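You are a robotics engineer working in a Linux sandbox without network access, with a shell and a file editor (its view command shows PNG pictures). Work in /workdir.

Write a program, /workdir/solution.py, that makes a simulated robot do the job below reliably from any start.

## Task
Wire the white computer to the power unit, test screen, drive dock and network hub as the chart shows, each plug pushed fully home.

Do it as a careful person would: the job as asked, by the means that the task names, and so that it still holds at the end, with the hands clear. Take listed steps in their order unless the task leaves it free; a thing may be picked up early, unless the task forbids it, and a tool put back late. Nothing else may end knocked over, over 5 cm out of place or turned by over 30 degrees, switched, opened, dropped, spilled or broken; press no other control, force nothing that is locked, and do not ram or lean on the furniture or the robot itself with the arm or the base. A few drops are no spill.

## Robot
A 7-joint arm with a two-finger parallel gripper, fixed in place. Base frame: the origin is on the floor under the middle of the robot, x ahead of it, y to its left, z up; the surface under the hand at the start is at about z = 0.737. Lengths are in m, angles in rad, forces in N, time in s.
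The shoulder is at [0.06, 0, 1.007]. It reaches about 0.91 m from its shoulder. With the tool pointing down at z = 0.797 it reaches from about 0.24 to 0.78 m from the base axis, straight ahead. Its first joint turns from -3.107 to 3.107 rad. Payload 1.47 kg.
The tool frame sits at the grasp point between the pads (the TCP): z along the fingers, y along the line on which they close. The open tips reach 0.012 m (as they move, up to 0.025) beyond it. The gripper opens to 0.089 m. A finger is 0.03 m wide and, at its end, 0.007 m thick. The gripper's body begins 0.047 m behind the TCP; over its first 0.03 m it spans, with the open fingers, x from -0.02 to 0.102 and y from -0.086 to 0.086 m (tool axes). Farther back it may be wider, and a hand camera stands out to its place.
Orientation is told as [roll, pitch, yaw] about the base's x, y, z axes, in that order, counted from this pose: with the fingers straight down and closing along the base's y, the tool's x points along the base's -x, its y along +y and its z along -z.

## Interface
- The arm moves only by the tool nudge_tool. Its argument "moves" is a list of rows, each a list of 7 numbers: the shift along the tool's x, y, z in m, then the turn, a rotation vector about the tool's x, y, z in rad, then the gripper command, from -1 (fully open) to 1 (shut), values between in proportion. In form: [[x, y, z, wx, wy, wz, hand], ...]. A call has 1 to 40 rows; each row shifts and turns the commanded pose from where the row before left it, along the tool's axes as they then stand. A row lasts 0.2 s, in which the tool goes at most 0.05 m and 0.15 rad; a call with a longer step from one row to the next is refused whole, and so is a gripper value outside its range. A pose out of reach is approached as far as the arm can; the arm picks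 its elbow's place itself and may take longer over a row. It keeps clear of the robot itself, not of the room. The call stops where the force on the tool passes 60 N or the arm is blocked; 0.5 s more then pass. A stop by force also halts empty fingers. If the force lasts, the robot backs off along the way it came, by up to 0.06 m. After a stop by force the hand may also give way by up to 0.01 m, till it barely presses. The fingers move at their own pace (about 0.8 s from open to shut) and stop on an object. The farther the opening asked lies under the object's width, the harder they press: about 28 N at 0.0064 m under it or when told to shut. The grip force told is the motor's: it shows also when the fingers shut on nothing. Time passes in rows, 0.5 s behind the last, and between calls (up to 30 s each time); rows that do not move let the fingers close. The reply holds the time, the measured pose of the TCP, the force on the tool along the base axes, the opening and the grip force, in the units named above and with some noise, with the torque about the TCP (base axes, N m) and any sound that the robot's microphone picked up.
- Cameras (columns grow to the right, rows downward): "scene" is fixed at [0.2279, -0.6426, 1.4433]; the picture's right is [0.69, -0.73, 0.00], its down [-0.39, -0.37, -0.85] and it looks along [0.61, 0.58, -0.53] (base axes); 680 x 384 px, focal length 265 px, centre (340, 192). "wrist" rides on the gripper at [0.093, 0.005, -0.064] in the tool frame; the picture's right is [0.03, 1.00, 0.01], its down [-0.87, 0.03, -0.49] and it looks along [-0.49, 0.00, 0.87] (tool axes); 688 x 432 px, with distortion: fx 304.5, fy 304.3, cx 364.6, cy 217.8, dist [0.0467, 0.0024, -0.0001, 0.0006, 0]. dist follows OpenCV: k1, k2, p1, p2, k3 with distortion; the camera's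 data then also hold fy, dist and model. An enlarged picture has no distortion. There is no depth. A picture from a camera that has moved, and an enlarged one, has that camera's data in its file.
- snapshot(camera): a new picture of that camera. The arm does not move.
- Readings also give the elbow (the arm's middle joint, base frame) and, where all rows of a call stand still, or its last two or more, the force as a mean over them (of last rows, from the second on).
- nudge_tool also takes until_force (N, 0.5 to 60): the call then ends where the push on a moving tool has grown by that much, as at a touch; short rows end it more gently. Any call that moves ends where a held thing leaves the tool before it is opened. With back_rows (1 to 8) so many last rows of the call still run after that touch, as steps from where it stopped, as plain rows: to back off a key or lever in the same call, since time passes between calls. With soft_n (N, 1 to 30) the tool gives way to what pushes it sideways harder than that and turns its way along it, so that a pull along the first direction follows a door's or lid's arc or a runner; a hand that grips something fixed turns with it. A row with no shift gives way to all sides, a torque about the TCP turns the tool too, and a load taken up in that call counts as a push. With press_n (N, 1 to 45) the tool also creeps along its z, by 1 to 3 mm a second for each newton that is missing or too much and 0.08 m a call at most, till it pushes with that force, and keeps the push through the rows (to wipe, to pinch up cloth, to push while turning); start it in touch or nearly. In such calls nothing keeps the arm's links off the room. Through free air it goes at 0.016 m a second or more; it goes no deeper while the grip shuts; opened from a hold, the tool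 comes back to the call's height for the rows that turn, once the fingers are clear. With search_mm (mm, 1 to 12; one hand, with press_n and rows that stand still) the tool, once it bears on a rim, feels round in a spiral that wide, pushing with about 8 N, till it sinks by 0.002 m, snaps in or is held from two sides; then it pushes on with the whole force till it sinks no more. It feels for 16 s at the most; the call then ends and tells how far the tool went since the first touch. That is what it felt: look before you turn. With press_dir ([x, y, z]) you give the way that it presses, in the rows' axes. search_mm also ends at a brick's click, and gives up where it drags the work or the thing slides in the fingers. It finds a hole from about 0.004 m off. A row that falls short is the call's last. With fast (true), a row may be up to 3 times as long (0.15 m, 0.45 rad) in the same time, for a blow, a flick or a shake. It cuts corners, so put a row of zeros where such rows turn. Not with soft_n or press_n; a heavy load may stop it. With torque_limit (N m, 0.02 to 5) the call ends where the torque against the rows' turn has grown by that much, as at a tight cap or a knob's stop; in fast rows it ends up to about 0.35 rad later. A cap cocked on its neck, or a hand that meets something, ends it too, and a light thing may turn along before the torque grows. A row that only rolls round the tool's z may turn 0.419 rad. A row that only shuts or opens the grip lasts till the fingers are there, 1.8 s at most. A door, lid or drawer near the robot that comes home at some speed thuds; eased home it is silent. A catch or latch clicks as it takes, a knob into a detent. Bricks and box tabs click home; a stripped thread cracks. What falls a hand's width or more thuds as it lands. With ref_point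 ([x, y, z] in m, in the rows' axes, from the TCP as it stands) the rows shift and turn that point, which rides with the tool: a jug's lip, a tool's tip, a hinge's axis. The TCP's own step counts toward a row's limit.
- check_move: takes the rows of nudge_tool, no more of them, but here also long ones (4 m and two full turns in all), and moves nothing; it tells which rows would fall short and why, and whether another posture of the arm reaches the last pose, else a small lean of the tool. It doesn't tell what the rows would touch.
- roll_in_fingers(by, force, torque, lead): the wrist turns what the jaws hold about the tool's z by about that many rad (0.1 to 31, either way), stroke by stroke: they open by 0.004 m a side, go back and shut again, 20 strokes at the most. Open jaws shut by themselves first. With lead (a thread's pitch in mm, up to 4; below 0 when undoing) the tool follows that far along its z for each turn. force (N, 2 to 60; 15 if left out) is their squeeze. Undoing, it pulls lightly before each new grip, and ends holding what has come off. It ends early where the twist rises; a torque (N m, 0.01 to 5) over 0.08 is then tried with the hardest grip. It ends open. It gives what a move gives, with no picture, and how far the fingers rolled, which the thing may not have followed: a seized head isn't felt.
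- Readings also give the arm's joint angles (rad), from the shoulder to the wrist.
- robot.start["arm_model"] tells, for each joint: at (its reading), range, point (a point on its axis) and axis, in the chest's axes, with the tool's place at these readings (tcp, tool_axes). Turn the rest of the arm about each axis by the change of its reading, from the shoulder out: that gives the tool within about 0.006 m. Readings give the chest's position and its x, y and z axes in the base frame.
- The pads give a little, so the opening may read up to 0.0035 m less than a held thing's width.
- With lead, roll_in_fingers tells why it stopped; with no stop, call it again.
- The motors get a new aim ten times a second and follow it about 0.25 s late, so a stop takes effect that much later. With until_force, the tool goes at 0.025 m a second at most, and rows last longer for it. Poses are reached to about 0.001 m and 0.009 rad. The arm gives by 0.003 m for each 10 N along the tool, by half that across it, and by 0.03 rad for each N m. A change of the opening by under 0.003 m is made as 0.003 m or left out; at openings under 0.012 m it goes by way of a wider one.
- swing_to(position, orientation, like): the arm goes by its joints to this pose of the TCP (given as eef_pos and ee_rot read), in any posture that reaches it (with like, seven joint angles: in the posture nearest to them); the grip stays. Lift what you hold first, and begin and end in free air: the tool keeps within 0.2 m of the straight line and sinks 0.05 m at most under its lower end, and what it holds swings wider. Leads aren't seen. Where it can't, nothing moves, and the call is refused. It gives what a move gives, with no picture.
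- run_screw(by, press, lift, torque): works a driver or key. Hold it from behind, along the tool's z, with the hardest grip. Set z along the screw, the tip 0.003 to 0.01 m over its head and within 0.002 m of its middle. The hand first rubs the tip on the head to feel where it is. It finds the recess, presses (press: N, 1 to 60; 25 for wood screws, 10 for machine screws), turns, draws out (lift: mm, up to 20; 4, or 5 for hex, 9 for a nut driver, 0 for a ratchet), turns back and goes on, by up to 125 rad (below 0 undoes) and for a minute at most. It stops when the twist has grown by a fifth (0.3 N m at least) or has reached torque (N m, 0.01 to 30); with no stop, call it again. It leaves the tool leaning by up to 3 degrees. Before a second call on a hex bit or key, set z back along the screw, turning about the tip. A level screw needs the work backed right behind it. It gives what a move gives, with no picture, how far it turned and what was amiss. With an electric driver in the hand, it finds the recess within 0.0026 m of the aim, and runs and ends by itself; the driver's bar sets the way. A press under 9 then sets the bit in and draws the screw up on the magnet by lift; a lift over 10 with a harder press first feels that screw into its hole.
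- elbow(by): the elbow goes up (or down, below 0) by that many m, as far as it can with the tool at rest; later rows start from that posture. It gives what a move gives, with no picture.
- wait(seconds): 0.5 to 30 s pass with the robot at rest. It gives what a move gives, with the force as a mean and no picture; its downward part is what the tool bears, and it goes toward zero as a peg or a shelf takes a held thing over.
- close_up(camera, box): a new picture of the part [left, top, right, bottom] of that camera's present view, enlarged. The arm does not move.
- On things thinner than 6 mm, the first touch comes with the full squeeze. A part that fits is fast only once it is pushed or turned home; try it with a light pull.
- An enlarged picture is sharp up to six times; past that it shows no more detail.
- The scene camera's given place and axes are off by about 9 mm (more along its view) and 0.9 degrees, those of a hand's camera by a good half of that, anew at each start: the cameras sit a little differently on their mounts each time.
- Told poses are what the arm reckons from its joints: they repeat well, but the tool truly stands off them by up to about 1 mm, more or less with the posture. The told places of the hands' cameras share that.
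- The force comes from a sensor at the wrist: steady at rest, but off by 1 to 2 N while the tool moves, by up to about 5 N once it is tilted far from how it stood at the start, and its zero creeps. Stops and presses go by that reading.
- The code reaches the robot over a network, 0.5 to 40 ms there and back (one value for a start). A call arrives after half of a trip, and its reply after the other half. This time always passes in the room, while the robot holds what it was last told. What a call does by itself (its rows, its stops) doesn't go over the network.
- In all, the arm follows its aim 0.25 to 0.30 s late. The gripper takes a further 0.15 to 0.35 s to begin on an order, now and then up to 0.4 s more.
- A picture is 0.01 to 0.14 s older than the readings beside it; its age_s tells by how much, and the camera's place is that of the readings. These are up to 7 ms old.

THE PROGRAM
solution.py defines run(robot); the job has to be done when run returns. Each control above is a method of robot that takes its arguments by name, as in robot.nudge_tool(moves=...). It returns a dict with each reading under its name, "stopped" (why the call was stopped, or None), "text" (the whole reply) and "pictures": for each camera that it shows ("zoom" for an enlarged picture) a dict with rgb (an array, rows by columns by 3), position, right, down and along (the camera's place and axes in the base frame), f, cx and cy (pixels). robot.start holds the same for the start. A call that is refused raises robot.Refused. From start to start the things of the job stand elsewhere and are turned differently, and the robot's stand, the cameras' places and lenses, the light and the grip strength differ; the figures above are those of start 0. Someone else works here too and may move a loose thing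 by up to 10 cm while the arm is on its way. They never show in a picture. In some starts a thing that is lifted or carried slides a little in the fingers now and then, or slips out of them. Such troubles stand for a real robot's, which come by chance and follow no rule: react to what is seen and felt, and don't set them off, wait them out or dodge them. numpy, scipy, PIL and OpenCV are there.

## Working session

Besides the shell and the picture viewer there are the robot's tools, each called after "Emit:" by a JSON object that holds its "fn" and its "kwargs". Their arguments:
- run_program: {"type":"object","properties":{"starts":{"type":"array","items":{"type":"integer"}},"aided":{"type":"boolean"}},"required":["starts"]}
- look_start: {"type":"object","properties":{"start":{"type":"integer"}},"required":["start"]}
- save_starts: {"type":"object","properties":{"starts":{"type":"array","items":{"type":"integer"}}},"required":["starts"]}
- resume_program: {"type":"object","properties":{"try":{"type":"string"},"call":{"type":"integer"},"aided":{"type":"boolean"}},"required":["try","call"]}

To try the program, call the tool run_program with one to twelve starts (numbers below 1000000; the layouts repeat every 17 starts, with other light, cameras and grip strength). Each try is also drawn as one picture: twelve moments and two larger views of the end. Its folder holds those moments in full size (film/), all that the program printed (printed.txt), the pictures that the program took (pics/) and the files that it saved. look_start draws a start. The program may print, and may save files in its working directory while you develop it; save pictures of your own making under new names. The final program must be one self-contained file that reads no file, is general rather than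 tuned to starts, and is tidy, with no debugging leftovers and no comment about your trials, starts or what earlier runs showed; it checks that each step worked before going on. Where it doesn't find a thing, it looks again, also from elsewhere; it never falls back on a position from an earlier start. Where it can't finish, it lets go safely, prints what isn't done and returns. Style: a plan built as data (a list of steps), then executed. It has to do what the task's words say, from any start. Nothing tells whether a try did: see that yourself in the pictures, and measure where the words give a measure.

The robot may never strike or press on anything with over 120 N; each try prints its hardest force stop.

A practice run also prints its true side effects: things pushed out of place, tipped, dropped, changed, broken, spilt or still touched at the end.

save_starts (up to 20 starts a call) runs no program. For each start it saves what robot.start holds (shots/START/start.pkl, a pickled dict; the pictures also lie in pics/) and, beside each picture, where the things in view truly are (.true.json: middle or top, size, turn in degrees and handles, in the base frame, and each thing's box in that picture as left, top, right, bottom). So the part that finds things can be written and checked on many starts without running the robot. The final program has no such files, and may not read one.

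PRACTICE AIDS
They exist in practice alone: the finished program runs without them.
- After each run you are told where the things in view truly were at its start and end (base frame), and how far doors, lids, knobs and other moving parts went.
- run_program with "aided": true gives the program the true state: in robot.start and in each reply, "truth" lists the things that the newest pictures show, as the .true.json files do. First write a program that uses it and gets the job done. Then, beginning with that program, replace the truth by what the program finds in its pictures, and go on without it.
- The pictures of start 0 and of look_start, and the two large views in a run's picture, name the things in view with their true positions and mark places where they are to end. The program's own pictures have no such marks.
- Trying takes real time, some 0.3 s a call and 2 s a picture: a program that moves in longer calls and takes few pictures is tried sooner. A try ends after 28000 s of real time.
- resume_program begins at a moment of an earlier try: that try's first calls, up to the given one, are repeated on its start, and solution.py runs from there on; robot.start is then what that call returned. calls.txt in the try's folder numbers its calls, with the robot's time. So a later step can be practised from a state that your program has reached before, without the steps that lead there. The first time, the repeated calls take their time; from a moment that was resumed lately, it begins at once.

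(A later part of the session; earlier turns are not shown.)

```bash
cd /workdir && wc -l src/* && cat src/10_head.py src/20_arm.py src/30_row.py
```

```text
   96 src/10_head.py
  200 src/20_arm.py
  208 src/30_row.py
  251 src/40_leads.py
  129 src/50_hand.py
  194 src/55_motion.py
  345 src/60_wire.py
   41 src/70_plan.py
   59 src/dev.py
 1523 total
"""Wires the computer to the power unit, test screen, drive dock and network hub as the chart shows.

Once the row of units is found, all work is done in the bench frame: its origin is on the bench
under the middle of the computer's face, x points into the units, y to the left and z up.
A hand pose is [x, y, z, heading, lean, roll]: the fingers lean towards the heading, with the
camera on that side, and roll turns the hand about the heading.
"""
import itertools
from collections import Counter, namedtuple
from functools import partial

import cv2
import numpy as np
from scipy import ndimage, sparse
from scipy.optimize import least_squares
from scipy.sparse.csgraph import dijkstra
from scipy.spatial.transform import Rotation

X, Y, Z = np.eye(3)

# The equipment's own build. Where it stands is found anew in each run.
Lead = namedtuple("Lead", "name colour cord width height corner tip hole")
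BLACK = Lead("black power lead", (-0.35, -0.35, -0.3), 0.36,
             0.012, 0.012, 0.004, (0.0095, 0.0055), (0.0067, 0.0067))
WHITE = Lead("white video lead", (0.3, 0.3, 0.4), 0.29,
             0.021, 0.011, 0.002, (0.009, 0.014), (0.0152, 0.0057))
BLUE = Lead("blue USB lead", (-0.5, -0.5, 1.0), 0.28,
            0.017, 0.010, 0.002, (0.009, 0.012), (0.0132, 0.0057))
YELLOW = Lead("yellow network lead", (0.3, 0.3, -0.6), 0.36,
              0.015, 0.013, 0.002, (0.013, 0.0117), (0.0129, 0.0092))
LEADS = (BLACK, WHITE, BLUE, YELLOW)
PLUG_LENGTH, RELIEF_LENGTH, RELIEF_WIDTH, CORD_WIDTH = 0.030, 0.010, 0.0075, 0.0045

SOCKETS = {  # the lead that fits, and the place along the row
    "power 19 V": (BLACK, 0.320), "screen VIDEO": (WHITE, 0.200),
    "computer 19 V": (BLACK, 0.092), "computer VIDEO": (WHITE, 0.048),
    "computer USB 1": (BLUE, 0.0), "computer USB 2": (BLUE, -0.046),
    "computer NET": (YELLOW, -0.092), "dock USB": (BLUE, -0.182),
    "hub A": (YELLOW, -0.263), "hub B": (YELLOW, -0.305), "hub C": (YELLOW, -0.347),
}
SOCKET_HEIGHT, UNIT_HEIGHT = 0.036, 0.070
UNITS = (  # depth, right edge, left edge, colour against the bench's
    (0.095, 0.285, 0.355, (0.5, 0.5, 0.5)), (0.070, 0.145, 0.255, (0.7, 0.7, 0.7)),
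    (0.100, -0.116, 0.116, (1.4, 1.4, 1.3)), (0.085, -0.218, -0.146, (1.0, 0.45, 0.45)),
    (0.075, -0.366, -0.244, (0.45, 0.6, 0.85)),
)
KEEP_OUT = (  # low and high corners of where the hand must not go
    ((-1.0, -1.0, -1.0), (1.0, 1.0, -0.003)),  # the bench
    ((0.0, -0.368, 0.0), (0.10, 0.357, UNIT_HEIGHT)),  # the units
    ((0.050, 0.135, 0.0), (0.11, 0.265, 0.150)),  # the screen's panel
    ((0.043, -0.220, 0.0), (0.11, -0.144, 0.125)),  # the drive in the dock
    ((0.11, -1.0, 0.0), (1.0, 1.0, 0.20)), ((0.16, -1.0, 0.0), (1.0, 1.0, 0.32)),  # things behind
    ((-0.27, 0.46, 0.0), (1.0, 1.0, 0.19)), ((-0.27, -1.0, 0.0), (1.0, -0.46, 0.19)),  # next benches
)
BENCH_FRONT, BENCH_RIGHT, BENCH_LEFT = -0.260, -0.404, 0.396
ROUGH_BENCH_HEIGHT = 0.737
FULL_OPENING, CORD_OPENING, RAKE_OPENING = 0.0889, 0.02, 0.012
FINGER_CORNER = np.array([-0.015, 0.0, 0.025])  # lowest edge of the leaning fingers, tool axes


class Setback(Exception):
    """A step did not work out; it may be tried again."""


def wrap(angle):
    return (angle + np.pi) % (2 * np.pi) - np.pi


def level(heading):
    return np.array([np.cos(heading), np.sin(heading), 0.0])


def about_z(angle):
    return Rotation.from_rotvec(angle * Z).as_matrix()


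def hand_axes(pose):
    heading, lean, roll = pose[3:]
    return Rotation.from_euler("ZXY", [heading, roll, -lean]).as_matrix() * [1, -1, -1]


def shifted(pose, shift):
    return np.r_[pose[:3] + shift, pose[3:]]


def ticks(low, high, step):
    return low + step * np.arange(round((high - low) / step) + 1)


def around(half, step):
    return step * np.arange(-round(half / step), round(half / step) + 1)


def sheet(origin, down, right, rows, columns):
    """A grid of points on a plane, laid out like a picture."""
    return origin + rows[:, None, None] * down + columns[None, :, None] * right
def corrected(place, axes, rates, frame, errors):
    """Takes a told pose to the bench frame, allowing for the offsets of the joints' readings."""
    slip = rates @ errors[6:]
    back = about_z(-frame[3])
    return back @ (place + slip[:3] - frame[:3]), back @ Rotation.from_rotvec(slip[3:]).as_matrix() @ axes


def mounted(place, axes, errors):
    """Allows for how the camera sits on its mount."""
    return place + axes @ errors[:3], axes @ Rotation.from_rotvec(errors[3:6]).as_matrix()


class View:
    """A picture of the hand's camera, with the camera's pose in the bench frame."""

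    def __init__(self, picture, rates, frame, errors):
        self.picture = picture
        self.rgb = np.asarray(picture["rgb"], np.float32)
        axes = Rotation.from_matrix(np.column_stack([picture["right"], picture["down"], picture["along"]]))
        self.told = np.array(picture["position"], float), axes.as_matrix(), rates
        self.correct(frame, errors)

    def correct(self, frame, errors):
        self.place, self.axes = mounted(*corrected(*self.told, frame, errors), errors)

    def project(self, points):
        lens = self.picture
        local = (points - self.place) @ self.axes
        flat = local[..., :2] / np.maximum(local[..., 2:], 1e-3)
        if "dist" in lens:
            square = (flat ** 2).sum(-1, keepdims=True).clip(0, 3)
            flat = flat * (1 + lens["dist"][0] * square + lens["dist"][1] * square ** 2)
        return flat * [lens["f"], lens.get("fy", lens["f"])] + [lens["cx"], lens["cy"]]

    def cast(self, points, height):
        """Where the lines of sight through the points meet a level plane."""
        rays = points - self.place
        return self.place + rays * (height - self.place[2]) / rays[..., 2:]

    def shows(self, points):
        pixels = self.project(points)
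        return ((pixels > 0) & (pixels < np.array(self.rgb.shape[1::-1]) - 1)).all(-1)

    def sample(self, grid):
        pixels = self.project(grid).astype(np.float32)
        return cv2.remap(self.rgb, pixels, None, cv2.INTER_LINEAR, borderMode=cv2.BORDER_REPLICATE)

    def pixel_size(self, point):
        return np.linalg.norm(point - self.place) / self.picture["f"]


class Arm:
    """The robot, driven and read in the bench frame."""

    def __init__(self, robot):
        self.robot = robot
        self.reading = robot.start
        self.frame = np.array([0.0, 0.0, ROUGH_BENCH_HEIGHT, 0.0])  # origin and turn in the base frame
        self.errors = np.zeros(13)  # shift and turn of the camera on its mount, offsets of the joints
        self.opening = FULL_OPENING
        self.aim = np.zeros(6)
        self.aim = self.pose()
        self.lens = self._view(robot.start["pictures"]["wrist"])
        axes = hand_axes(self.aim)
        self.mount = axes.T @ (self.lens.place - self.aim[:3]), axes.T @ self.lens.axes

    def set_frame(self, frame):
        place = about_z(self.frame[3]) @ self.aim[:3] + self.frame[:3] - frame[:3]
        self.aim = np.r_[about_z(-frame[3]) @ place, self.aim[3] + self.frame[3] - frame[3], self.aim[4:]]
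        self.frame = np.array(frame)

    def _chain(self, joints, point):
        """The tool's place and axes at these joint angles, and how each joint moves a point on it."""
        model = self.robot.start["arm_model"]
        turn, shift, rates = np.eye(3), np.array(self.robot.start["chest position"]), []
        for pivot, hinge, angle in zip(model["point"], np.array(model["axis"]), np.subtract(joints, model["at"])):
            centre = turn @ pivot + shift
            rates.append(np.r_[np.cross(turn @ hinge, point - centre), turn @ hinge])
            turn = turn @ Rotation.from_rotvec(hinge * angle).as_matrix()
            shift = centre - turn @ pivot
        return turn @ model["tcp"] + shift, turn @ np.transpose(model["tool_axes"]), np.transpose(rates)

    def pose(self):
        place = np.array(self.reading["eef_pos"])
        axes = Rotation.from_euler("xyz", self.reading["ee_rot"]).as_matrix() * [-1, -1, 1]
        rates = self._chain(self.reading["joint angles"], place)[2]
        place, axes = corrected(place, axes, rates, self.frame, self.errors)
        heading, roll, tilt = Rotation.from_matrix(axes).as_euler("ZXY")
        return np.r_[place, self.aim[3] + wrap(heading - self.aim[3]), -tilt, roll]

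    def force(self):
        return about_z(-self.frame[3]) @ self.reading.get("mean force", self.reading["contact_force"])

    def grip_width(self):
        return self.reading["grip_width"]

    def _path(self, poses, step, turn):
        path = [self.aim]
        for pose in poses:
            change = pose - path[-1]
            count = int(max(np.linalg.norm(change[:3]) / step, np.linalg.norm(change[3:]) / turn)) + 1
            path.extend(np.linspace(path[-1], pose, count + 1)[1:])
        return path

    def _rows(self, path):
        grip = float(np.clip(1 - 2 * self.opening / FULL_OPENING, -1, 1))
        rows = []
        for before, after in zip(path, path[1:]):
            back = hand_axes(before).T
            turn = Rotation.from_matrix(back @ hand_axes(after)).as_rotvec()
            rows.append(np.r_[back @ (after - before)[:3], turn, grip].tolist())
        return rows

    def move(self, *poses, step=0.04, rest=0, **options):
        """Goes through the poses and rests for some rows; tells whether it got there."""
        path = self._path(poses, step, 0.14)
        path += path[-1:] * rest
        for first in range(0, len(path) - 1, 40):
            part = path[first:first + 41]
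            self.reading = self.robot.nudge_tool(moves=self._rows(part), **options)
            self.aim = part[-1]
            if self.reading["stopped"] or any("out of reach" in key for key in self.reading):
                self.aim = self.pose()
                return False
        return True

    def can_move(self, *poses):
        rows = self._rows(self._path(poses, 0.2, 0.5))
        try:
            return "would fall short" not in self.robot.check_move(moves=rows)
        except self.robot.Refused:
            return False

    def grip(self, opening):
        self.opening = opening
        self.move(rest=1)

    def _posture(self, place, axes):
        """Joint angles that reach a base frame pose with the elbow up and the wrist unwound."""
        joints = np.array([np.arctan2(place[1], place[0]), -0.3, 0.0, 1.8, 0.0, 1.1, 0.0])
        freedom = np.array([1, 1, 0.02, 1, 1, 1, 1])
        for _ in range(40):
            tool, tool_axes, rates = self._chain(joints, place)
            twist = Rotation.from_matrix(axes @ tool_axes.T).as_rotvec()
            change = freedom * (rates.T @ np.linalg.solve(
                rates * freedom @ rates.T + 1e-4 * np.eye(6), np.r_[place - tool, twist]))
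            joints += change / max(1, abs(change).max() / 0.3)
        return joints

    def swing(self, pose):
        """Goes to a pose high above the bench, and into a relaxed posture."""
        turn = about_z(self.frame[3])
        place, axes = turn @ pose[:3] + self.frame[:3], turn @ hand_axes(pose)
        joints = self._posture(place, axes)
        for stages in (1, 4):  # a change too wide for one swing is made in several
            if abs(joints - self.reading["joint angles"]).max() > 0.3:
                self._swing_through(np.linspace(self.reading["joint angles"], joints, stages + 1)[1:])
        self.move(pose, rest=1)

    def _swing_through(self, postures):
        for joints in postures:
            place, axes, _ = self._chain(joints, np.zeros(3))
            try:
                self.reading = self.robot.swing_to(
                    position=place.tolist(), like=joints.tolist(),
                    orientation=Rotation.from_matrix(axes * [-1, 1, -1]).as_euler("xyz").tolist())
            except self.robot.Refused:
                log('swing refused')  #D
                return
            self.aim = self.pose()
            self.aim[3] = wrap(self.aim[3])
            if self.reading["stopped"]:
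                log('*swing STOPPED', self.reading["stopped"])  #D
                return

    def unwind(self):
        """Turns the upright hand to the middle of the last joint's range."""
        self.move(self.aim + [0, 0, 0, self.reading["joint angles"][6], 0, 0])
        self.aim = np.r_[self.aim[:3], wrap(self.aim[3]), self.aim[4:]]

    def camera(self, pose):
        """The camera's place and axes with the hand at a pose."""
        place, axes = self.mount
        hand = hand_axes(pose)
        return mounted(pose[:3] + hand @ place, hand @ axes, self.errors)

    def _view(self, picture):
        rates = self._chain(self.reading["joint angles"], np.array(picture["position"]))[2]
        return View(picture, rates, self.frame, self.errors)

    def look(self, point=None, width=None):
        """A picture of the whole view, or one enlarged to about that width around a point."""
        if point is None:
            return self._view(self.robot.snapshot(camera="wrist")["pictures"]["wrist"])
        self.lens.place, self.lens.axes = self.camera(self.pose())
        full = np.array(self.lens.rgb.shape[1::-1])
        size = full * np.clip(width / self.lens.pixel_size(point) / full[0], 1 / 6, 0.9)
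        corner = np.clip(self.lens.project(point) - size / 2, 0, full - size)
        box = np.r_[corner, corner + size].round().astype(int).tolist()
        return self._view(self.robot.close_up(camera="wrist", box=box)["pictures"]["zoom"])
def match_row(view):
    """Finds the line on which the units' faces stand by their colours; gives score, place and turn."""
    cell = 0.004
    xs, ys = ticks(-0.038, 0.046, cell), ticks(-0.39, 0.36, cell)
    pattern = np.zeros((len(xs), len(ys), 3), np.float32)
    for _, right, left, colour in UNITS:
        pattern[np.ix_(xs > 0, (ys > right) & (ys < left))] = np.log(colour)
    opponents = np.float32([[0.2, 1, 0.5], [0.2, -1, 0.5], [0.2, 0, -1]])
    pattern = pattern @ opponents
    best = (-1.0, None, 0.0)
    for turn in ticks(-0.7, 0.7, 0.02):
        grid = sheet(view.place * [1, 1, 0], level(turn), level(turn + np.pi / 2),
                     ticks(-0.2, 0.55, cell), ticks(-0.75, 0.75, cell))
        plan = np.log(view.sample(grid) + 25) @ opponents
        shown = view.shows(grid)
        plan[~shown] = np.median(plan[shown], axis=0)
        _, score, _, (column, row) = cv2.minMaxLoc(cv2.matchTemplate(plan, pattern, cv2.TM_CCOEFF_NORMED))
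        if score > best[0]:
            best = (score, grid[row, column] - about_z(turn) @ [xs[0], ys[0], 0], turn)
    return best


def socket_likeness(view, place, lead, cell, margin):
    """How well an empty socket, a dark hole with a rim, fits the face at each cell around a place."""
    width, height = lead.hole
    across, down = np.meshgrid(*[around(size / 2 + 0.0035, cell) for size in lead.hole])
    outside = (np.hypot(across, down) - width / 2 if width == height
               else np.maximum(abs(across) - width / 2, abs(down) - height / 2))
    soft = max(0.0003, 1.5 * view.pixel_size(place))
    hole = np.clip(0.5 - outside / soft, 0, 1)
    rim = np.clip(0.5 - (outside - 0.0008) / soft, 0, 1) - hole
    shapes = [np.float32(shape - shape.mean()) for shape in (hole, rim)]
    unmix = np.linalg.inv([[(one * other).sum() for one in shapes] for other in shapes])
    rows, columns = (around(cell * (count // 2 + margin), cell) for count in hole.shape)
    face = view.sample(sheet(place, -Z, -Y, rows, columns))
    window = np.ones(hole.shape, np.float32)
    explained = spread = tones = 0
    for channel in cv2.split(cv2.GaussianBlur(face - face.mean((0, 1)), (0, 0), 0.8)):
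        sums = np.stack([cv2.matchTemplate(channel, shape, cv2.TM_CCORR) for shape in shapes], -1)
        tones = tones + sums @ unmix
        explained = explained + (sums @ unmix * sums).sum(-1)
        spread = (spread + cv2.matchTemplate(channel ** 2, window, cv2.TM_CCORR) + 2 * window.size
                  - cv2.matchTemplate(channel, window, cv2.TM_CCORR) ** 2 / window.size)
    return explained / spread * (tones[..., 1] > tones[..., 0])


def match_sockets(view, places, reach, slack=0.0):
    """The common shift along the face at which the named sockets are seen within some slack, or None."""
    cell = max(0.00015, reach / 100)
    margin = round(reach / cell)
    scores = [socket_likeness(view, place, SOCKETS[name][0], cell, margin) for name, place in places.items()]
    score = np.mean([ndimage.maximum_filter(each, 1 + 2 * round(slack / cell)) for each in scores], axis=0)
    down, right = np.array(np.unravel_index(score.argmax(), score.shape)) - margin
    LAST['socket'] = score.max()  #D
    if score.max() < 0.55 or max(abs(down), abs(right)) == margin:
        return None
    return -cell * (down * Z + right * Y)


class Bench:
    """What is known of the work place."""

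    def __init__(self, arm):
        self.arm = arm
        self.sockets = {name: np.array([0.0, y, SOCKET_HEIGHT]) for name, (_, y) in SOCKETS.items()}
        self.chart = {}  # the left and the right socket of each lead
        self.plugged = set()
        self.located = self.checked = False

    def waiting(self, lead):
        return [name for name in self.chart[lead] if name not in self.plugged]

    def is_wired(self, lead):
        return lead in self.chart and not self.waiting(lead)

    def anchor(self, lead):
        """Where the cord leaves a plugged end of the lead; None if both ends are loose."""
        return next((self.sockets[name] - (PLUG_LENGTH + RELIEF_LENGTH) * X
                     for name in self.chart[lead] if name in self.plugged), None)

    def locate(self):
        self.find_units()
        self.measure_sockets()
        self.located = True

    def find_units(self):
        """Sets the bench frame roughly, from pictures taken high above."""
        arm = self.arm
        arm.unwind()
        arm.opening = 0.03
        for x, y, heading in ((0.40, 0.2, 0.1), (0.42, -0.05, -0.1), (0.30, 0.35, 0.5), (0.35, -0.25, -0.5)):
            arm.set_frame(np.array([0.0, 0.0, ROUGH_BENCH_HEIGHT, 0.0]))
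            pose = np.array([x, y, 0.42, heading, 0.65, 0.0])
            for _ in range(2):
                arm.swing(pose)
                score, place, turn = match_row(arm.look())
                log('row', score, place, turn)  #D
                if score < 0.45:
                    break
                arm.set_frame(arm.frame + np.r_[about_z(arm.frame[3]) @ place, turn])
                pose = np.array([-0.27, 0.0, 0.36, 0.0, 0.85, 0.0])
            else:
                view = arm.look(SOCKET_HEIGHT * Z, 0.32)
                shift = match_sockets(view, {name: place for name, place in self.sockets.items()
                                             if name.startswith("computer")}, 0.06, slack=0.003)
                log('coarse', shift, LAST['socket'])  #D
                if shift is not None:
                    place = view.cast(SOCKET_HEIGHT * Z + shift, SOCKET_HEIGHT) - SOCKET_HEIGHT * Z
                    arm.set_frame(arm.frame + np.r_[about_z(arm.frame[3]) @ place, 0.0])
                    return
        raise Setback("the row of units was not found")

    def socket_view(self, y, distance, heading, dip, lean, width):
        """Looks at the faces around y, from a direction that dips below the level."""
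        target = np.array([0.0, y, SOCKET_HEIGHT])
        pose = np.r_[target - distance * (np.cos(dip) * level(heading) - np.sin(dip) * Z), heading, lean, 0.0]
        self.arm.move(shifted(pose, pose[:3] - self.arm.camera(pose)[0]), rest=2)
        return self.arm.look(target, width)

    def measure_sockets(self):
        """Fits the bench frame, the sockets' places and the robot's own errors to views from many sides."""
        arm = self.arm
        stations = ((0.0, 0.42, 0.0, 0.95, 0.80, 0.26), (0.26, 0.26, 0.55, 0.95, 0.85, 0.2),
                    (0.0, 0.21, 0.75, 1.00, 0.90, 0.2), (0.0, 0.21, 0.0, 0.90, 1.10, 0.23),
                    (0.0, 0.22, 0.0, 1.00, 0.60, 0.23), (0.0, 0.21, -0.70, 1.00, 0.90, 0.2),
                    (-0.265, 0.23, -0.40, 0.95, 0.90, 0.22))
        views = [self.socket_view(*station) for station in stations]
        names = list(SOCKETS)
        nominal = np.array([self.sockets[name] for name in names])
        prior = np.r_[arm.frame, arm.errors, nominal.ravel()]
        spread = np.r_[[0.02] * 3, 0.05, [0.005] * 3, [0.008] * 3, [0.002] * 7,
                       [0.0001, 0.0005, 0.0001] * len(names)]

        def adopt(state):
            for view in views:
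                view.correct(state[:4], state[4:17])
            return state[17:].reshape(-1, 3)

        def misfit(state):
            places = adopt(state)
            errors = [(view.project(places[index]) - pixel) * view.pixel_size(places[index]) / 0.00012
                      for view, index, pixel in sightings]
            return np.r_[np.ravel(errors), (state - prior) / spread]

        state = prior
        for reach, needed in ((0.02, 5), (0.012, 10), (0.003, 16)):
            sightings = []
            for view, (index, place) in itertools.product(views, enumerate(adopt(state))):
                if view.shows(place + np.outer([-1, 1], [0, 0.011, 0.007])).all():
                    shift = match_sockets(view, {names[index]: place}, reach)
                    if shift is not None:
                        sightings.append((view, index, view.project(place + shift)))
            if len(sightings) < needed:
                raise Setback("too few sockets were seen")
            state = least_squares(misfit, state, x_scale=spread, loss="soft_l1", f_scale=2.0).x
            errors = abs(misfit(state)[:2 * len(sightings)])
            log('BA', len(sightings), [sum(s[0] is v for s in sightings) for v in views], errors.std() * .12, errors.max() * .12)  #D
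        if np.percentile(errors, 80) > 5:
            raise Setback("the views of the sockets do not agree")
        arm.set_frame(state[:4])
        arm.errors = state[4:17]
        self.sockets = dict(zip(names, adopt(state)))
        log('frame', state[:4].round(5).tolist(), 'mount', state[4:17].round(5).tolist(), '\n', ((adopt(state) - nominal).T * 1000).round(2))  #D

    def read_chart(self):
        """Notes the two sockets that the chart joins with each lead."""
        for y, x, height, lean in ((-0.1, -0.14, 0.30, 1.15), (0.05, -0.12, 0.24, 1.3), (-0.2, -0.10, 0.34, 1.05)):
            self.arm.move(np.array([x, y, height, 0.0, lean, 0.0]), rest=1)
            for view in ((np.array([0.2, y, 0.12]), 0.7), ()):
                drawn = trace_chart(self.arm.look(*view))
                if drawn:
                    self.chart = {lead: drawn.get(lead) or [name for name in SOCKETS if SOCKETS[name][0] == lead]
                                  for lead in LEADS}
                    return
        raise Setback("the chart could not be read")


def trace_chart(view):
    """Reads where the blue and yellow lines end; the other two leads have only two sockets each.

    The chart draws the sockets to scale, with a line running down from each one that is used.
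    The inner two of the four uprights have one socket to go to, and so give the scale.
    """
    cell = 0.001
    chart = view.sample(sheet(np.array([0.16, 0.0, 0.0]), np.array([0.34, 0.0, 0.94]), -Y,
                              ticks(0.02, 0.24, cell), ticks(-0.45, 0.45, cell)))
    red, green, blue = cv2.split(np.log(cv2.blur(chart, (1, 3)) + 8))
    tint = (red + green) / 2 - blue
    tint -= ndimage.median_filter(tint, size=(1, 15))
    votes = Counter()
    for line in tint:
        uprights = []
        for lead, stroke in ((BLUE, line < -0.25), (YELLOW, line > 0.25)):
            runs = ndimage.find_objects(ndimage.label(stroke)[0])
            uprights += [((run.start + run.stop) / 2, lead) for run, in runs if run.stop - run.start > 1]
        uprights.sort()
        for first in range(len(uprights) - 3):
            (usb, net, dock, hub), leads = zip(*uprights[first:first + 4])
            if leads == (BLUE, YELLOW, BLUE, YELLOW) and 0.025 < (dock - net) * cell < 0.08:
                scale = (SOCKETS["dock USB"][1] - SOCKETS["computer NET"][1]) / (dock - net)
                LAST.setdefault('chart', []).append([SOCKETS["computer NET"][1] + (at - net) * scale for at in (usb, hub)] + [dock - net])  #D
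                votes[tuple(name for lead, at in ((BLUE, usb), (YELLOW, hub)) for name, (fits, y) in SOCKETS.items()
                            if fits == lead and abs(SOCKETS["computer NET"][1] + (at - net) * scale - y) < 0.018)] += 1
    log('chart', votes, np.median(LAST.pop('chart', [[0]]), axis=0))  #D
    for names, count in votes.most_common(1):
        if len(names) == 2 and count >= max(8, 0.7 * sum(votes.values())):
            return {BLUE: [names[0], "dock USB"], YELLOW: ["computer NET", names[1]]}
    return None
```

```bash
cd /workdir && cat src/40_leads.py
```

```text
THIN, THICK = 2, 8  # cells of a top view that a cord fills at least, and that only a plug fills


def ramp(values, low, high):
    return np.clip((values - low) / (high - low), 0, 1)


def plug_axes(plug):
    """A plug's pose is [x, y, z, heading, pitch, roll] of its body's middle; its x runs to the tip."""
    heading, pitch, roll = plug[3:6]
    return Rotation.from_euler("ZYX", [heading, -pitch, roll]).as_matrix()


def cord_end(plug):
    return plug[:3] - (PLUG_LENGTH / 2 + RELIEF_LENGTH) * plug_axes(plug)[:, 0]


class TopView:
    """Where each lead's colour shows on the bench, from pictures taken at one place."""

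    CELL, HEIGHT = 0.001, 0.005

    def __init__(self, *views):
        self.view = views[0]
        self.grid = sheet(self.HEIGHT * Z, X, Y, ticks(BENCH_FRONT, -0.002, self.CELL),
                          ticks(BENCH_RIGHT, BENCH_LEFT, self.CELL))
        self.seen = np.zeros(self.grid.shape[:2], bool)
        contrast = np.zeros(self.grid.shape, np.float32)
        for view in views:
            shown = view.shows(self.grid)
            if shown.any():
                colours = np.log(view.sample(self.grid) + 5)
                colours[~shown] = np.median(colours[shown], axis=0)
                bench = ndimage.median_filter(colours[::4, ::4], size=(15, 25, 1))
                contrast[shown] = (colours - cv2.resize(bench, shown.shape[::-1]))[shown]
                self.seen |= shown
        red, green, blue = cv2.split(cv2.GaussianBlur(contrast, (0, 0), 0.6))
        tint, tone = (red + green) / 2 - blue, (red + green + blue) / 3
        self.tint, self.tone = tint, tone  #D
        grey = ramp(abs(tint), 0.35, 0.2)
        self.masks = {YELLOW: ramp(tint, 0.35, 0.7), BLUE: ramp(tint, -0.2, -0.45),
                      WHITE: ramp(tone, 0.12, 0.27) * grey,
                      BLACK: ndimage.grey_closing(ramp(tone, -0.3, -0.6), 5) * grey * (tone < 0.1)}

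    def shows(self, layer, points):
        """What a layer over the bench holds where points in space are seen."""
        cells = (self.view.cast(points, self.HEIGHT) - self.grid[0, 0])[..., :2] / self.CELL
        return ndimage.map_coordinates(layer, np.moveaxis(cells, -1, 0), order=0)

    def crosses(self, lead, line):
        """Whether a lead is seen on top anywhere along a line of points."""
        return (self.shows(self.masks[lead], np.linspace(line[:-1], line[1:], 16)) > 0.8).any()

    def near(self, point, radius):
        return np.linalg.norm(self.grid - self.view.cast(point, self.HEIGHT), axis=-1) < radius

    def hide_tip(self, lead, plug):
        """Keeps a plug's own metal tip from being taken for another lead."""
        tip = self.near(plug[:3] + (PLUG_LENGTH + lead.tip[0]) / 2 * plug_axes(plug)[:, 0], np.hypot(*lead.tip) / 2)
        for other in {WHITE, BLACK} - {lead}:
            self.masks[other][tip] = 0

    def at_brink(self, lead):
        """Whether a lead reaches the bench's front edge."""
        brink = (self.grid[..., 0] < BENCH_FRONT + 0.004) & (abs(self.grid[..., 1]) < 0.36)
        return (self.masks[lead][brink] > 0.6).sum() > 10

    def thickest(self, lead):
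        return self.grid.reshape(-1, 3)[ndimage.uniform_filter(self.masks[lead], 21).argmax()]

    def plugs(self, lead, sockets):
        """Poses and scores of patches of a plug's size with a cord behind and none ahead, outside the sockets."""
        across, along = np.meshgrid(around(0.04, self.CELL), around(0.04, self.CELL))
        headings = np.linspace(-np.pi, np.pi, 48, endpoint=False)
        end, side = PLUG_LENGTH / 2, lead.width / 2
        scores = []
        for heading in headings:
            ahead = along * np.cos(heading) + across * np.sin(heading)
            aside = abs(across * np.cos(heading) - along * np.sin(heading))
            body = abs(ahead) < end
            parts = ((0.8, body & (aside > 0.0038) & (aside < side)), (0.2, body & (aside < 0.0038)),
                     (-0.3, body & (aside > side + 0.002) & (aside < side + 0.006)),
                     (-0.3, (abs(abs(ahead) - end - 0.005) < 0.003) & (abs(aside - 0.008) < 0.003)),
                     (0.25, (abs(ahead + end + 0.011) < 0.009) & (aside < 0.002)),
                     (-0.25, (abs(ahead - end - 0.016) < 0.005) & (aside < 0.003)))
            kernel = np.float32(sum(weight * part / part.sum() for weight, part in parts))
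            scores.append(cv2.filter2D(self.masks[lead], -1, kernel, borderType=cv2.BORDER_CONSTANT))
        score, best = np.max(scores, axis=0), np.argmax(scores, axis=0)
        for socket, out, down in itertools.product(sockets, (0.0, 0.015), (0.0, SOCKET_HEIGHT)):
            score[self.near(socket - out * X - down * Z, 0.02)] = 0
        found = []
        while len(found) < 2 and score.max() > 0.55:
            cell = np.unravel_index(score.argmax(), score.shape)
            place = self.view.cast(self.grid[cell], lead.height / 2)
            found.append((np.r_[place, headings[best[cell]], 0.0, 0.0], score[cell]))
            score[self.near(place, 0.028)] = 0
        return found

    def others(self, lead, least=THIN, among=LEADS):
        """Where things at least so many cells thick lie that are not this lead, nor the shadows along it."""
        own = ndimage.maximum_filter(self.masks[lead], 7) > 0.5
        square = np.ones((least, least))
        found = np.zeros_like(own)
        for other in set(among) - {lead}:
            found |= ndimage.binary_opening((self.masks[other] > 0.6) & ~(own & (other == BLACK)), square)
        if lead == WHITE and YELLOW in among:  # the other plugs' shiny tips look white too
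            bodies = ndimage.binary_opening(self.masks[YELLOW] + self.masks[BLUE] > 0.6, np.ones((THICK, THICK)))
            found |= ndimage.binary_dilation(bodies, iterations=10) & (self.masks[WHITE] > 0.6)
        labels = ndimage.label(found)[0]
        return (np.bincount(labels.ravel()) > 40)[labels] & found

    def cord(self, lead, start, stop=None):
        """Points 1 cm apart along the lead's cord from start to stop, or as far as it can be followed."""
        own = self.masks[lead][::2, ::2]
        covered = ndimage.maximum_filter(self.others(lead) | ~self.seen, 5, mode="constant", cval=1)[::2, ::2]
        cost = np.minimum(1 + 40 * (1 - ndimage.uniform_filter(own, 2)) ** 2, np.where(covered, 5, 41)).ravel()
        index = np.arange(own.size).reshape(own.shape)
        steps = ((index[1:], index[:-1], 1), (index[:, 1:], index[:, :-1], 1),
                 (index[1:, 1:], index[:-1, :-1], 1.4), (index[1:, :-1], index[:-1, 1:], 1.4))
        graph = sum(sparse.csr_matrix((length * (cost[one] + cost[other]).ravel(), (one.ravel(), other.ravel())),
                                      shape=(own.size, own.size)) for one, other, length in steps)
        places = self.grid[::2, ::2].reshape(-1, 3)

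        def nearest(point):
            return np.linalg.norm(places - self.view.cast(point, self.HEIGHT), axis=1).argmin()

        distance, previous = dijkstra(graph, directed=False, indices=nearest(start), return_predecessors=True)
        if stop is None:
            tree = sparse.csr_matrix((own.ravel() + 1e-6, (previous.clip(0), index.ravel())), shape=graph.shape)
            path = [np.argmax(dijkstra(tree, indices=nearest(start)) - 0.1 * distance)]  # the way with the most cord
        else:
            path = [nearest(stop)]
        while previous[path[-1]] >= 0:
            path.append(previous[path[-1]])
        line = ndimage.gaussian_filter1d(places[path[::-1]], 2, axis=0, mode="nearest")
        run = np.r_[0, np.linalg.norm(np.diff(line, axis=0), axis=1).cumsum()]
        line = np.transpose([np.interp(ticks(0, run[-1], 0.01), run, values) for values in line.T])
        return self.view.cast(line, CORD_WIDTH / 2)


def filled(tops, layers, points):
    """Which of the points lie in something that each top view shows in its layer."""
    return np.all([top.shows(layer, points) for top, layer in zip(tops, layers)], axis=0)


def outline(view, lead, plug, hidden):
    """Points on the core of the rounded body that give its outline in a view, and the outward ways.

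    Left out are the stretch where the cord leaves and a hidden width of the front.
    """
    half = np.array([PLUG_LENGTH, lead.width, lead.height]) / 2 - lead.corner
    corners = half * np.array(list(itertools.product((-1, 1), repeat=3)))

    def flat(points):
        pixels = view.project(plug[:3] + points @ plug_axes(plug).T) - view.project(plug[:3])
        return pixels @ [1, 1j] * view.pixel_size(plug[:3])

    hull = corners[cv2.convexHull(np.float32(np.c_[flat(corners).real, flat(corners).imag]), returnPoints=False)[:, 0]]
    ends = np.roll(hull, -1, axis=0)
    runs = flat(ends) - flat(hull)
    points, angles = [], []
    for start, stop, run, bend in zip(hull, ends, runs, np.angle(np.roll(runs, -1) / runs)):
        straight, curved = round(abs(run) / 0.001), round(abs(bend) * lead.corner / 0.0005)
        points.extend([*np.linspace(start, stop, straight), *[stop] * curved])
        angles.extend(np.angle(-1j * run) + np.r_[np.zeros(straight), np.linspace(0, bend, curved + 2)[1:-1]])
    points, normals = np.array(points), np.exp(1j * np.array(angles))
    rim = (flat(points) + lead.corner * normals) * np.exp(-1j * np.angle(flat(0.01 * X)))
    shown = 2 * abs(rim.imag) > np.where(rim.real > 0, hidden, RELIEF_WIDTH + 0.001)
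    return points[shown], np.c_[normals.real, normals.imag][shown]


def fit_plug(views, lead, guess, spread, seated=False):
    """Fits a plug's pose to its outlines; gives the pose and the share of the outline that agrees."""
    hidden = lead.width - 0.001 if seated else lead.tip[1] + 0.0015 if lead == WHITE else 0.0
    likenesses = [cv2.GaussianBlur(np.log(view.rgb + 12) @ np.float32(lead.colour), (0, 0), 1.0) for view in views]
    if lead in (BLUE, YELLOW):  # the edge between the bench and a lead of the opposite colour must not count
        likenesses = [image.clip(np.median(image) - 0.1) for image in likenesses]
    spread = np.r_[spread, 0.0002]
    frame = about_z(guess[3])

    def posed(change):
        return guess + np.r_[frame @ change[:3], change[3:6]]

    def rim(change, view, points, normals):
        """The last entry of the change is how much wider the plug looks than it is."""
        plug = posed(change)
        places = plug[:3] + points @ plug_axes(plug).T
        scale = view.picture["f"] / ((places - view.place) @ view.axes[:, 2])
        return view.project(places) + normals * ((lead.corner + change[6]) * scale)[:, None], scale

    def misses(change):
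        errors = []
        for view, points, normals, found in edges:
            pixels, scale = rim(change, view, points, normals)
            errors.extend(((pixels - found) * normals).sum(-1) / scale)
        return np.array(errors)

    def misfit(change):
        return np.r_[np.arctan(3 * misses(change) / reach) * reach / 0.0009, change / spread]

    fits = []
    for start in (0.0, -0.8, 0.8):
        change = start * spread[0] * np.eye(7)[0]
        for reach in (0.004, 0.0025, 0.0015, 0.0008):
            edges, total = [], 0
            for view, likeness in zip(views, likenesses):
                points, normals = outline(view, lead, posed(change), hidden)
                pixels, scale = rim(change, view, points, normals)
                play = sum(((rim(change + step, view, points, normals)[0] - pixels) * normals).sum(-1) ** 2
                           for step in np.diag(spread)) ** 0.5 / scale
                offsets = around(reach + 0.0004, 0.00005)
                lines = np.float32(pixels[:, None] + normals[:, None] * np.outer(scale, offsets)[..., None])
                profiles = cv2.remap(likeness, lines, None, cv2.INTER_LINEAR, borderMode=cv2.BORDER_REPLICATE)
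                drop = -20 * ndimage.gaussian_filter1d(profiles, 3, order=1)
                drop *= abs(offsets) < np.minimum(reach, 2 * play)[:, None]
                best, clear = drop.argmax(-1), drop.max(-1) > 0.2
                edges.append((view, points[clear], normals[clear], lines[np.arange(len(lines)), best][clear]))
                total += len(points)
            change = least_squares(misfit, change, x_scale=spread, max_nfev=20).x
        fits.append((posed(change), (abs(misses(change)) < 0.0004).sum() / total))
        if fits[-1][1] >= max(f[1] for f in fits): LAST['edges'] = edges; LAST['rims'] = [rim(change, v, *outline(v, lead, posed(change), hidden))[0] for v in views]; LAST['bias'] = change[6]  #D
    return max(fits, key=lambda fit: fit[1])


def fit_loose(views, lead, guess, eye):
    """The pose of a plug that lies flat, is tilted or hangs along the line of sight from the eye; or None."""
    sight = (eye - guess[:3]) / (eye[2] - guess[2])
    tilt = 0.001 if lead.width == lead.height else 0.15  # a round plug's roll neither shows nor matters
    flat, share = fit_plug(views, lead, guess, [0.004, 0.003, 0.00006, 0.15, 0.005, 0.001])
    log('inspect', flat, share, LAST['bias'], versus(lead, flat) if DEV['truth'] else ''); LAST['share'] = LAST['flat'] = share  #D
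    best, needed = flat if share > 0.5 else None, max(share + 0.12, 0.62)
    for rise, roll in ((0.0, 0.0), (0.003, np.pi / 2), (0.009, 0.0), (0.018, 0.0), (0.027, 0.0)):
        if needed < 1.0 and not (roll and lead.width == lead.height):
            plug = np.r_[guess[:3] + rise * sight, guess[3], 0.0, roll]
            plug, _ = fit_plug(views, lead, plug, [0.004, 0.003, 0.004, 0.15, 0.02, tilt / 8])
            plug, share = fit_plug(views, lead, plug, [0.001, 0.001, 0.002, 0.05, 0.15, tilt])
            log('inspect', plug, share, LAST['bias'], versus(lead, plug) if DEV['truth'] else '')  #D
            if share > needed and (lead != BLACK or plug[2] > flat[2] + 0.004):  # its shadow seems to raise it
                best, needed = plug, share + 0.12
                LAST['share'] = share  #D
    return best


def fit_roll(views, lead, plug):
    """Settles between the rolls that give a plug nearly the same outline."""
    fits = []
    for roll in (0.0, 0.35, -0.35, 0.7, -0.7, np.pi / 2):
        rough, _ = fit_plug(views, lead, np.r_[plug[:5], roll], [0.002, 0.002, 0.004, 0.05, 0.02, 0.02])
        fits.append(fit_plug(views, lead, rough, [0.001, 0.001, 0.002, 0.05, 0.15, 0.15]))
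        log('fit_roll', *fits[-1], LAST['bias'], versus(lead, fits[-1][0]))  #D
    return max(fits, key=lambda fit: fit[1] - 0.03 * abs(fit[0][5]))[0]
```

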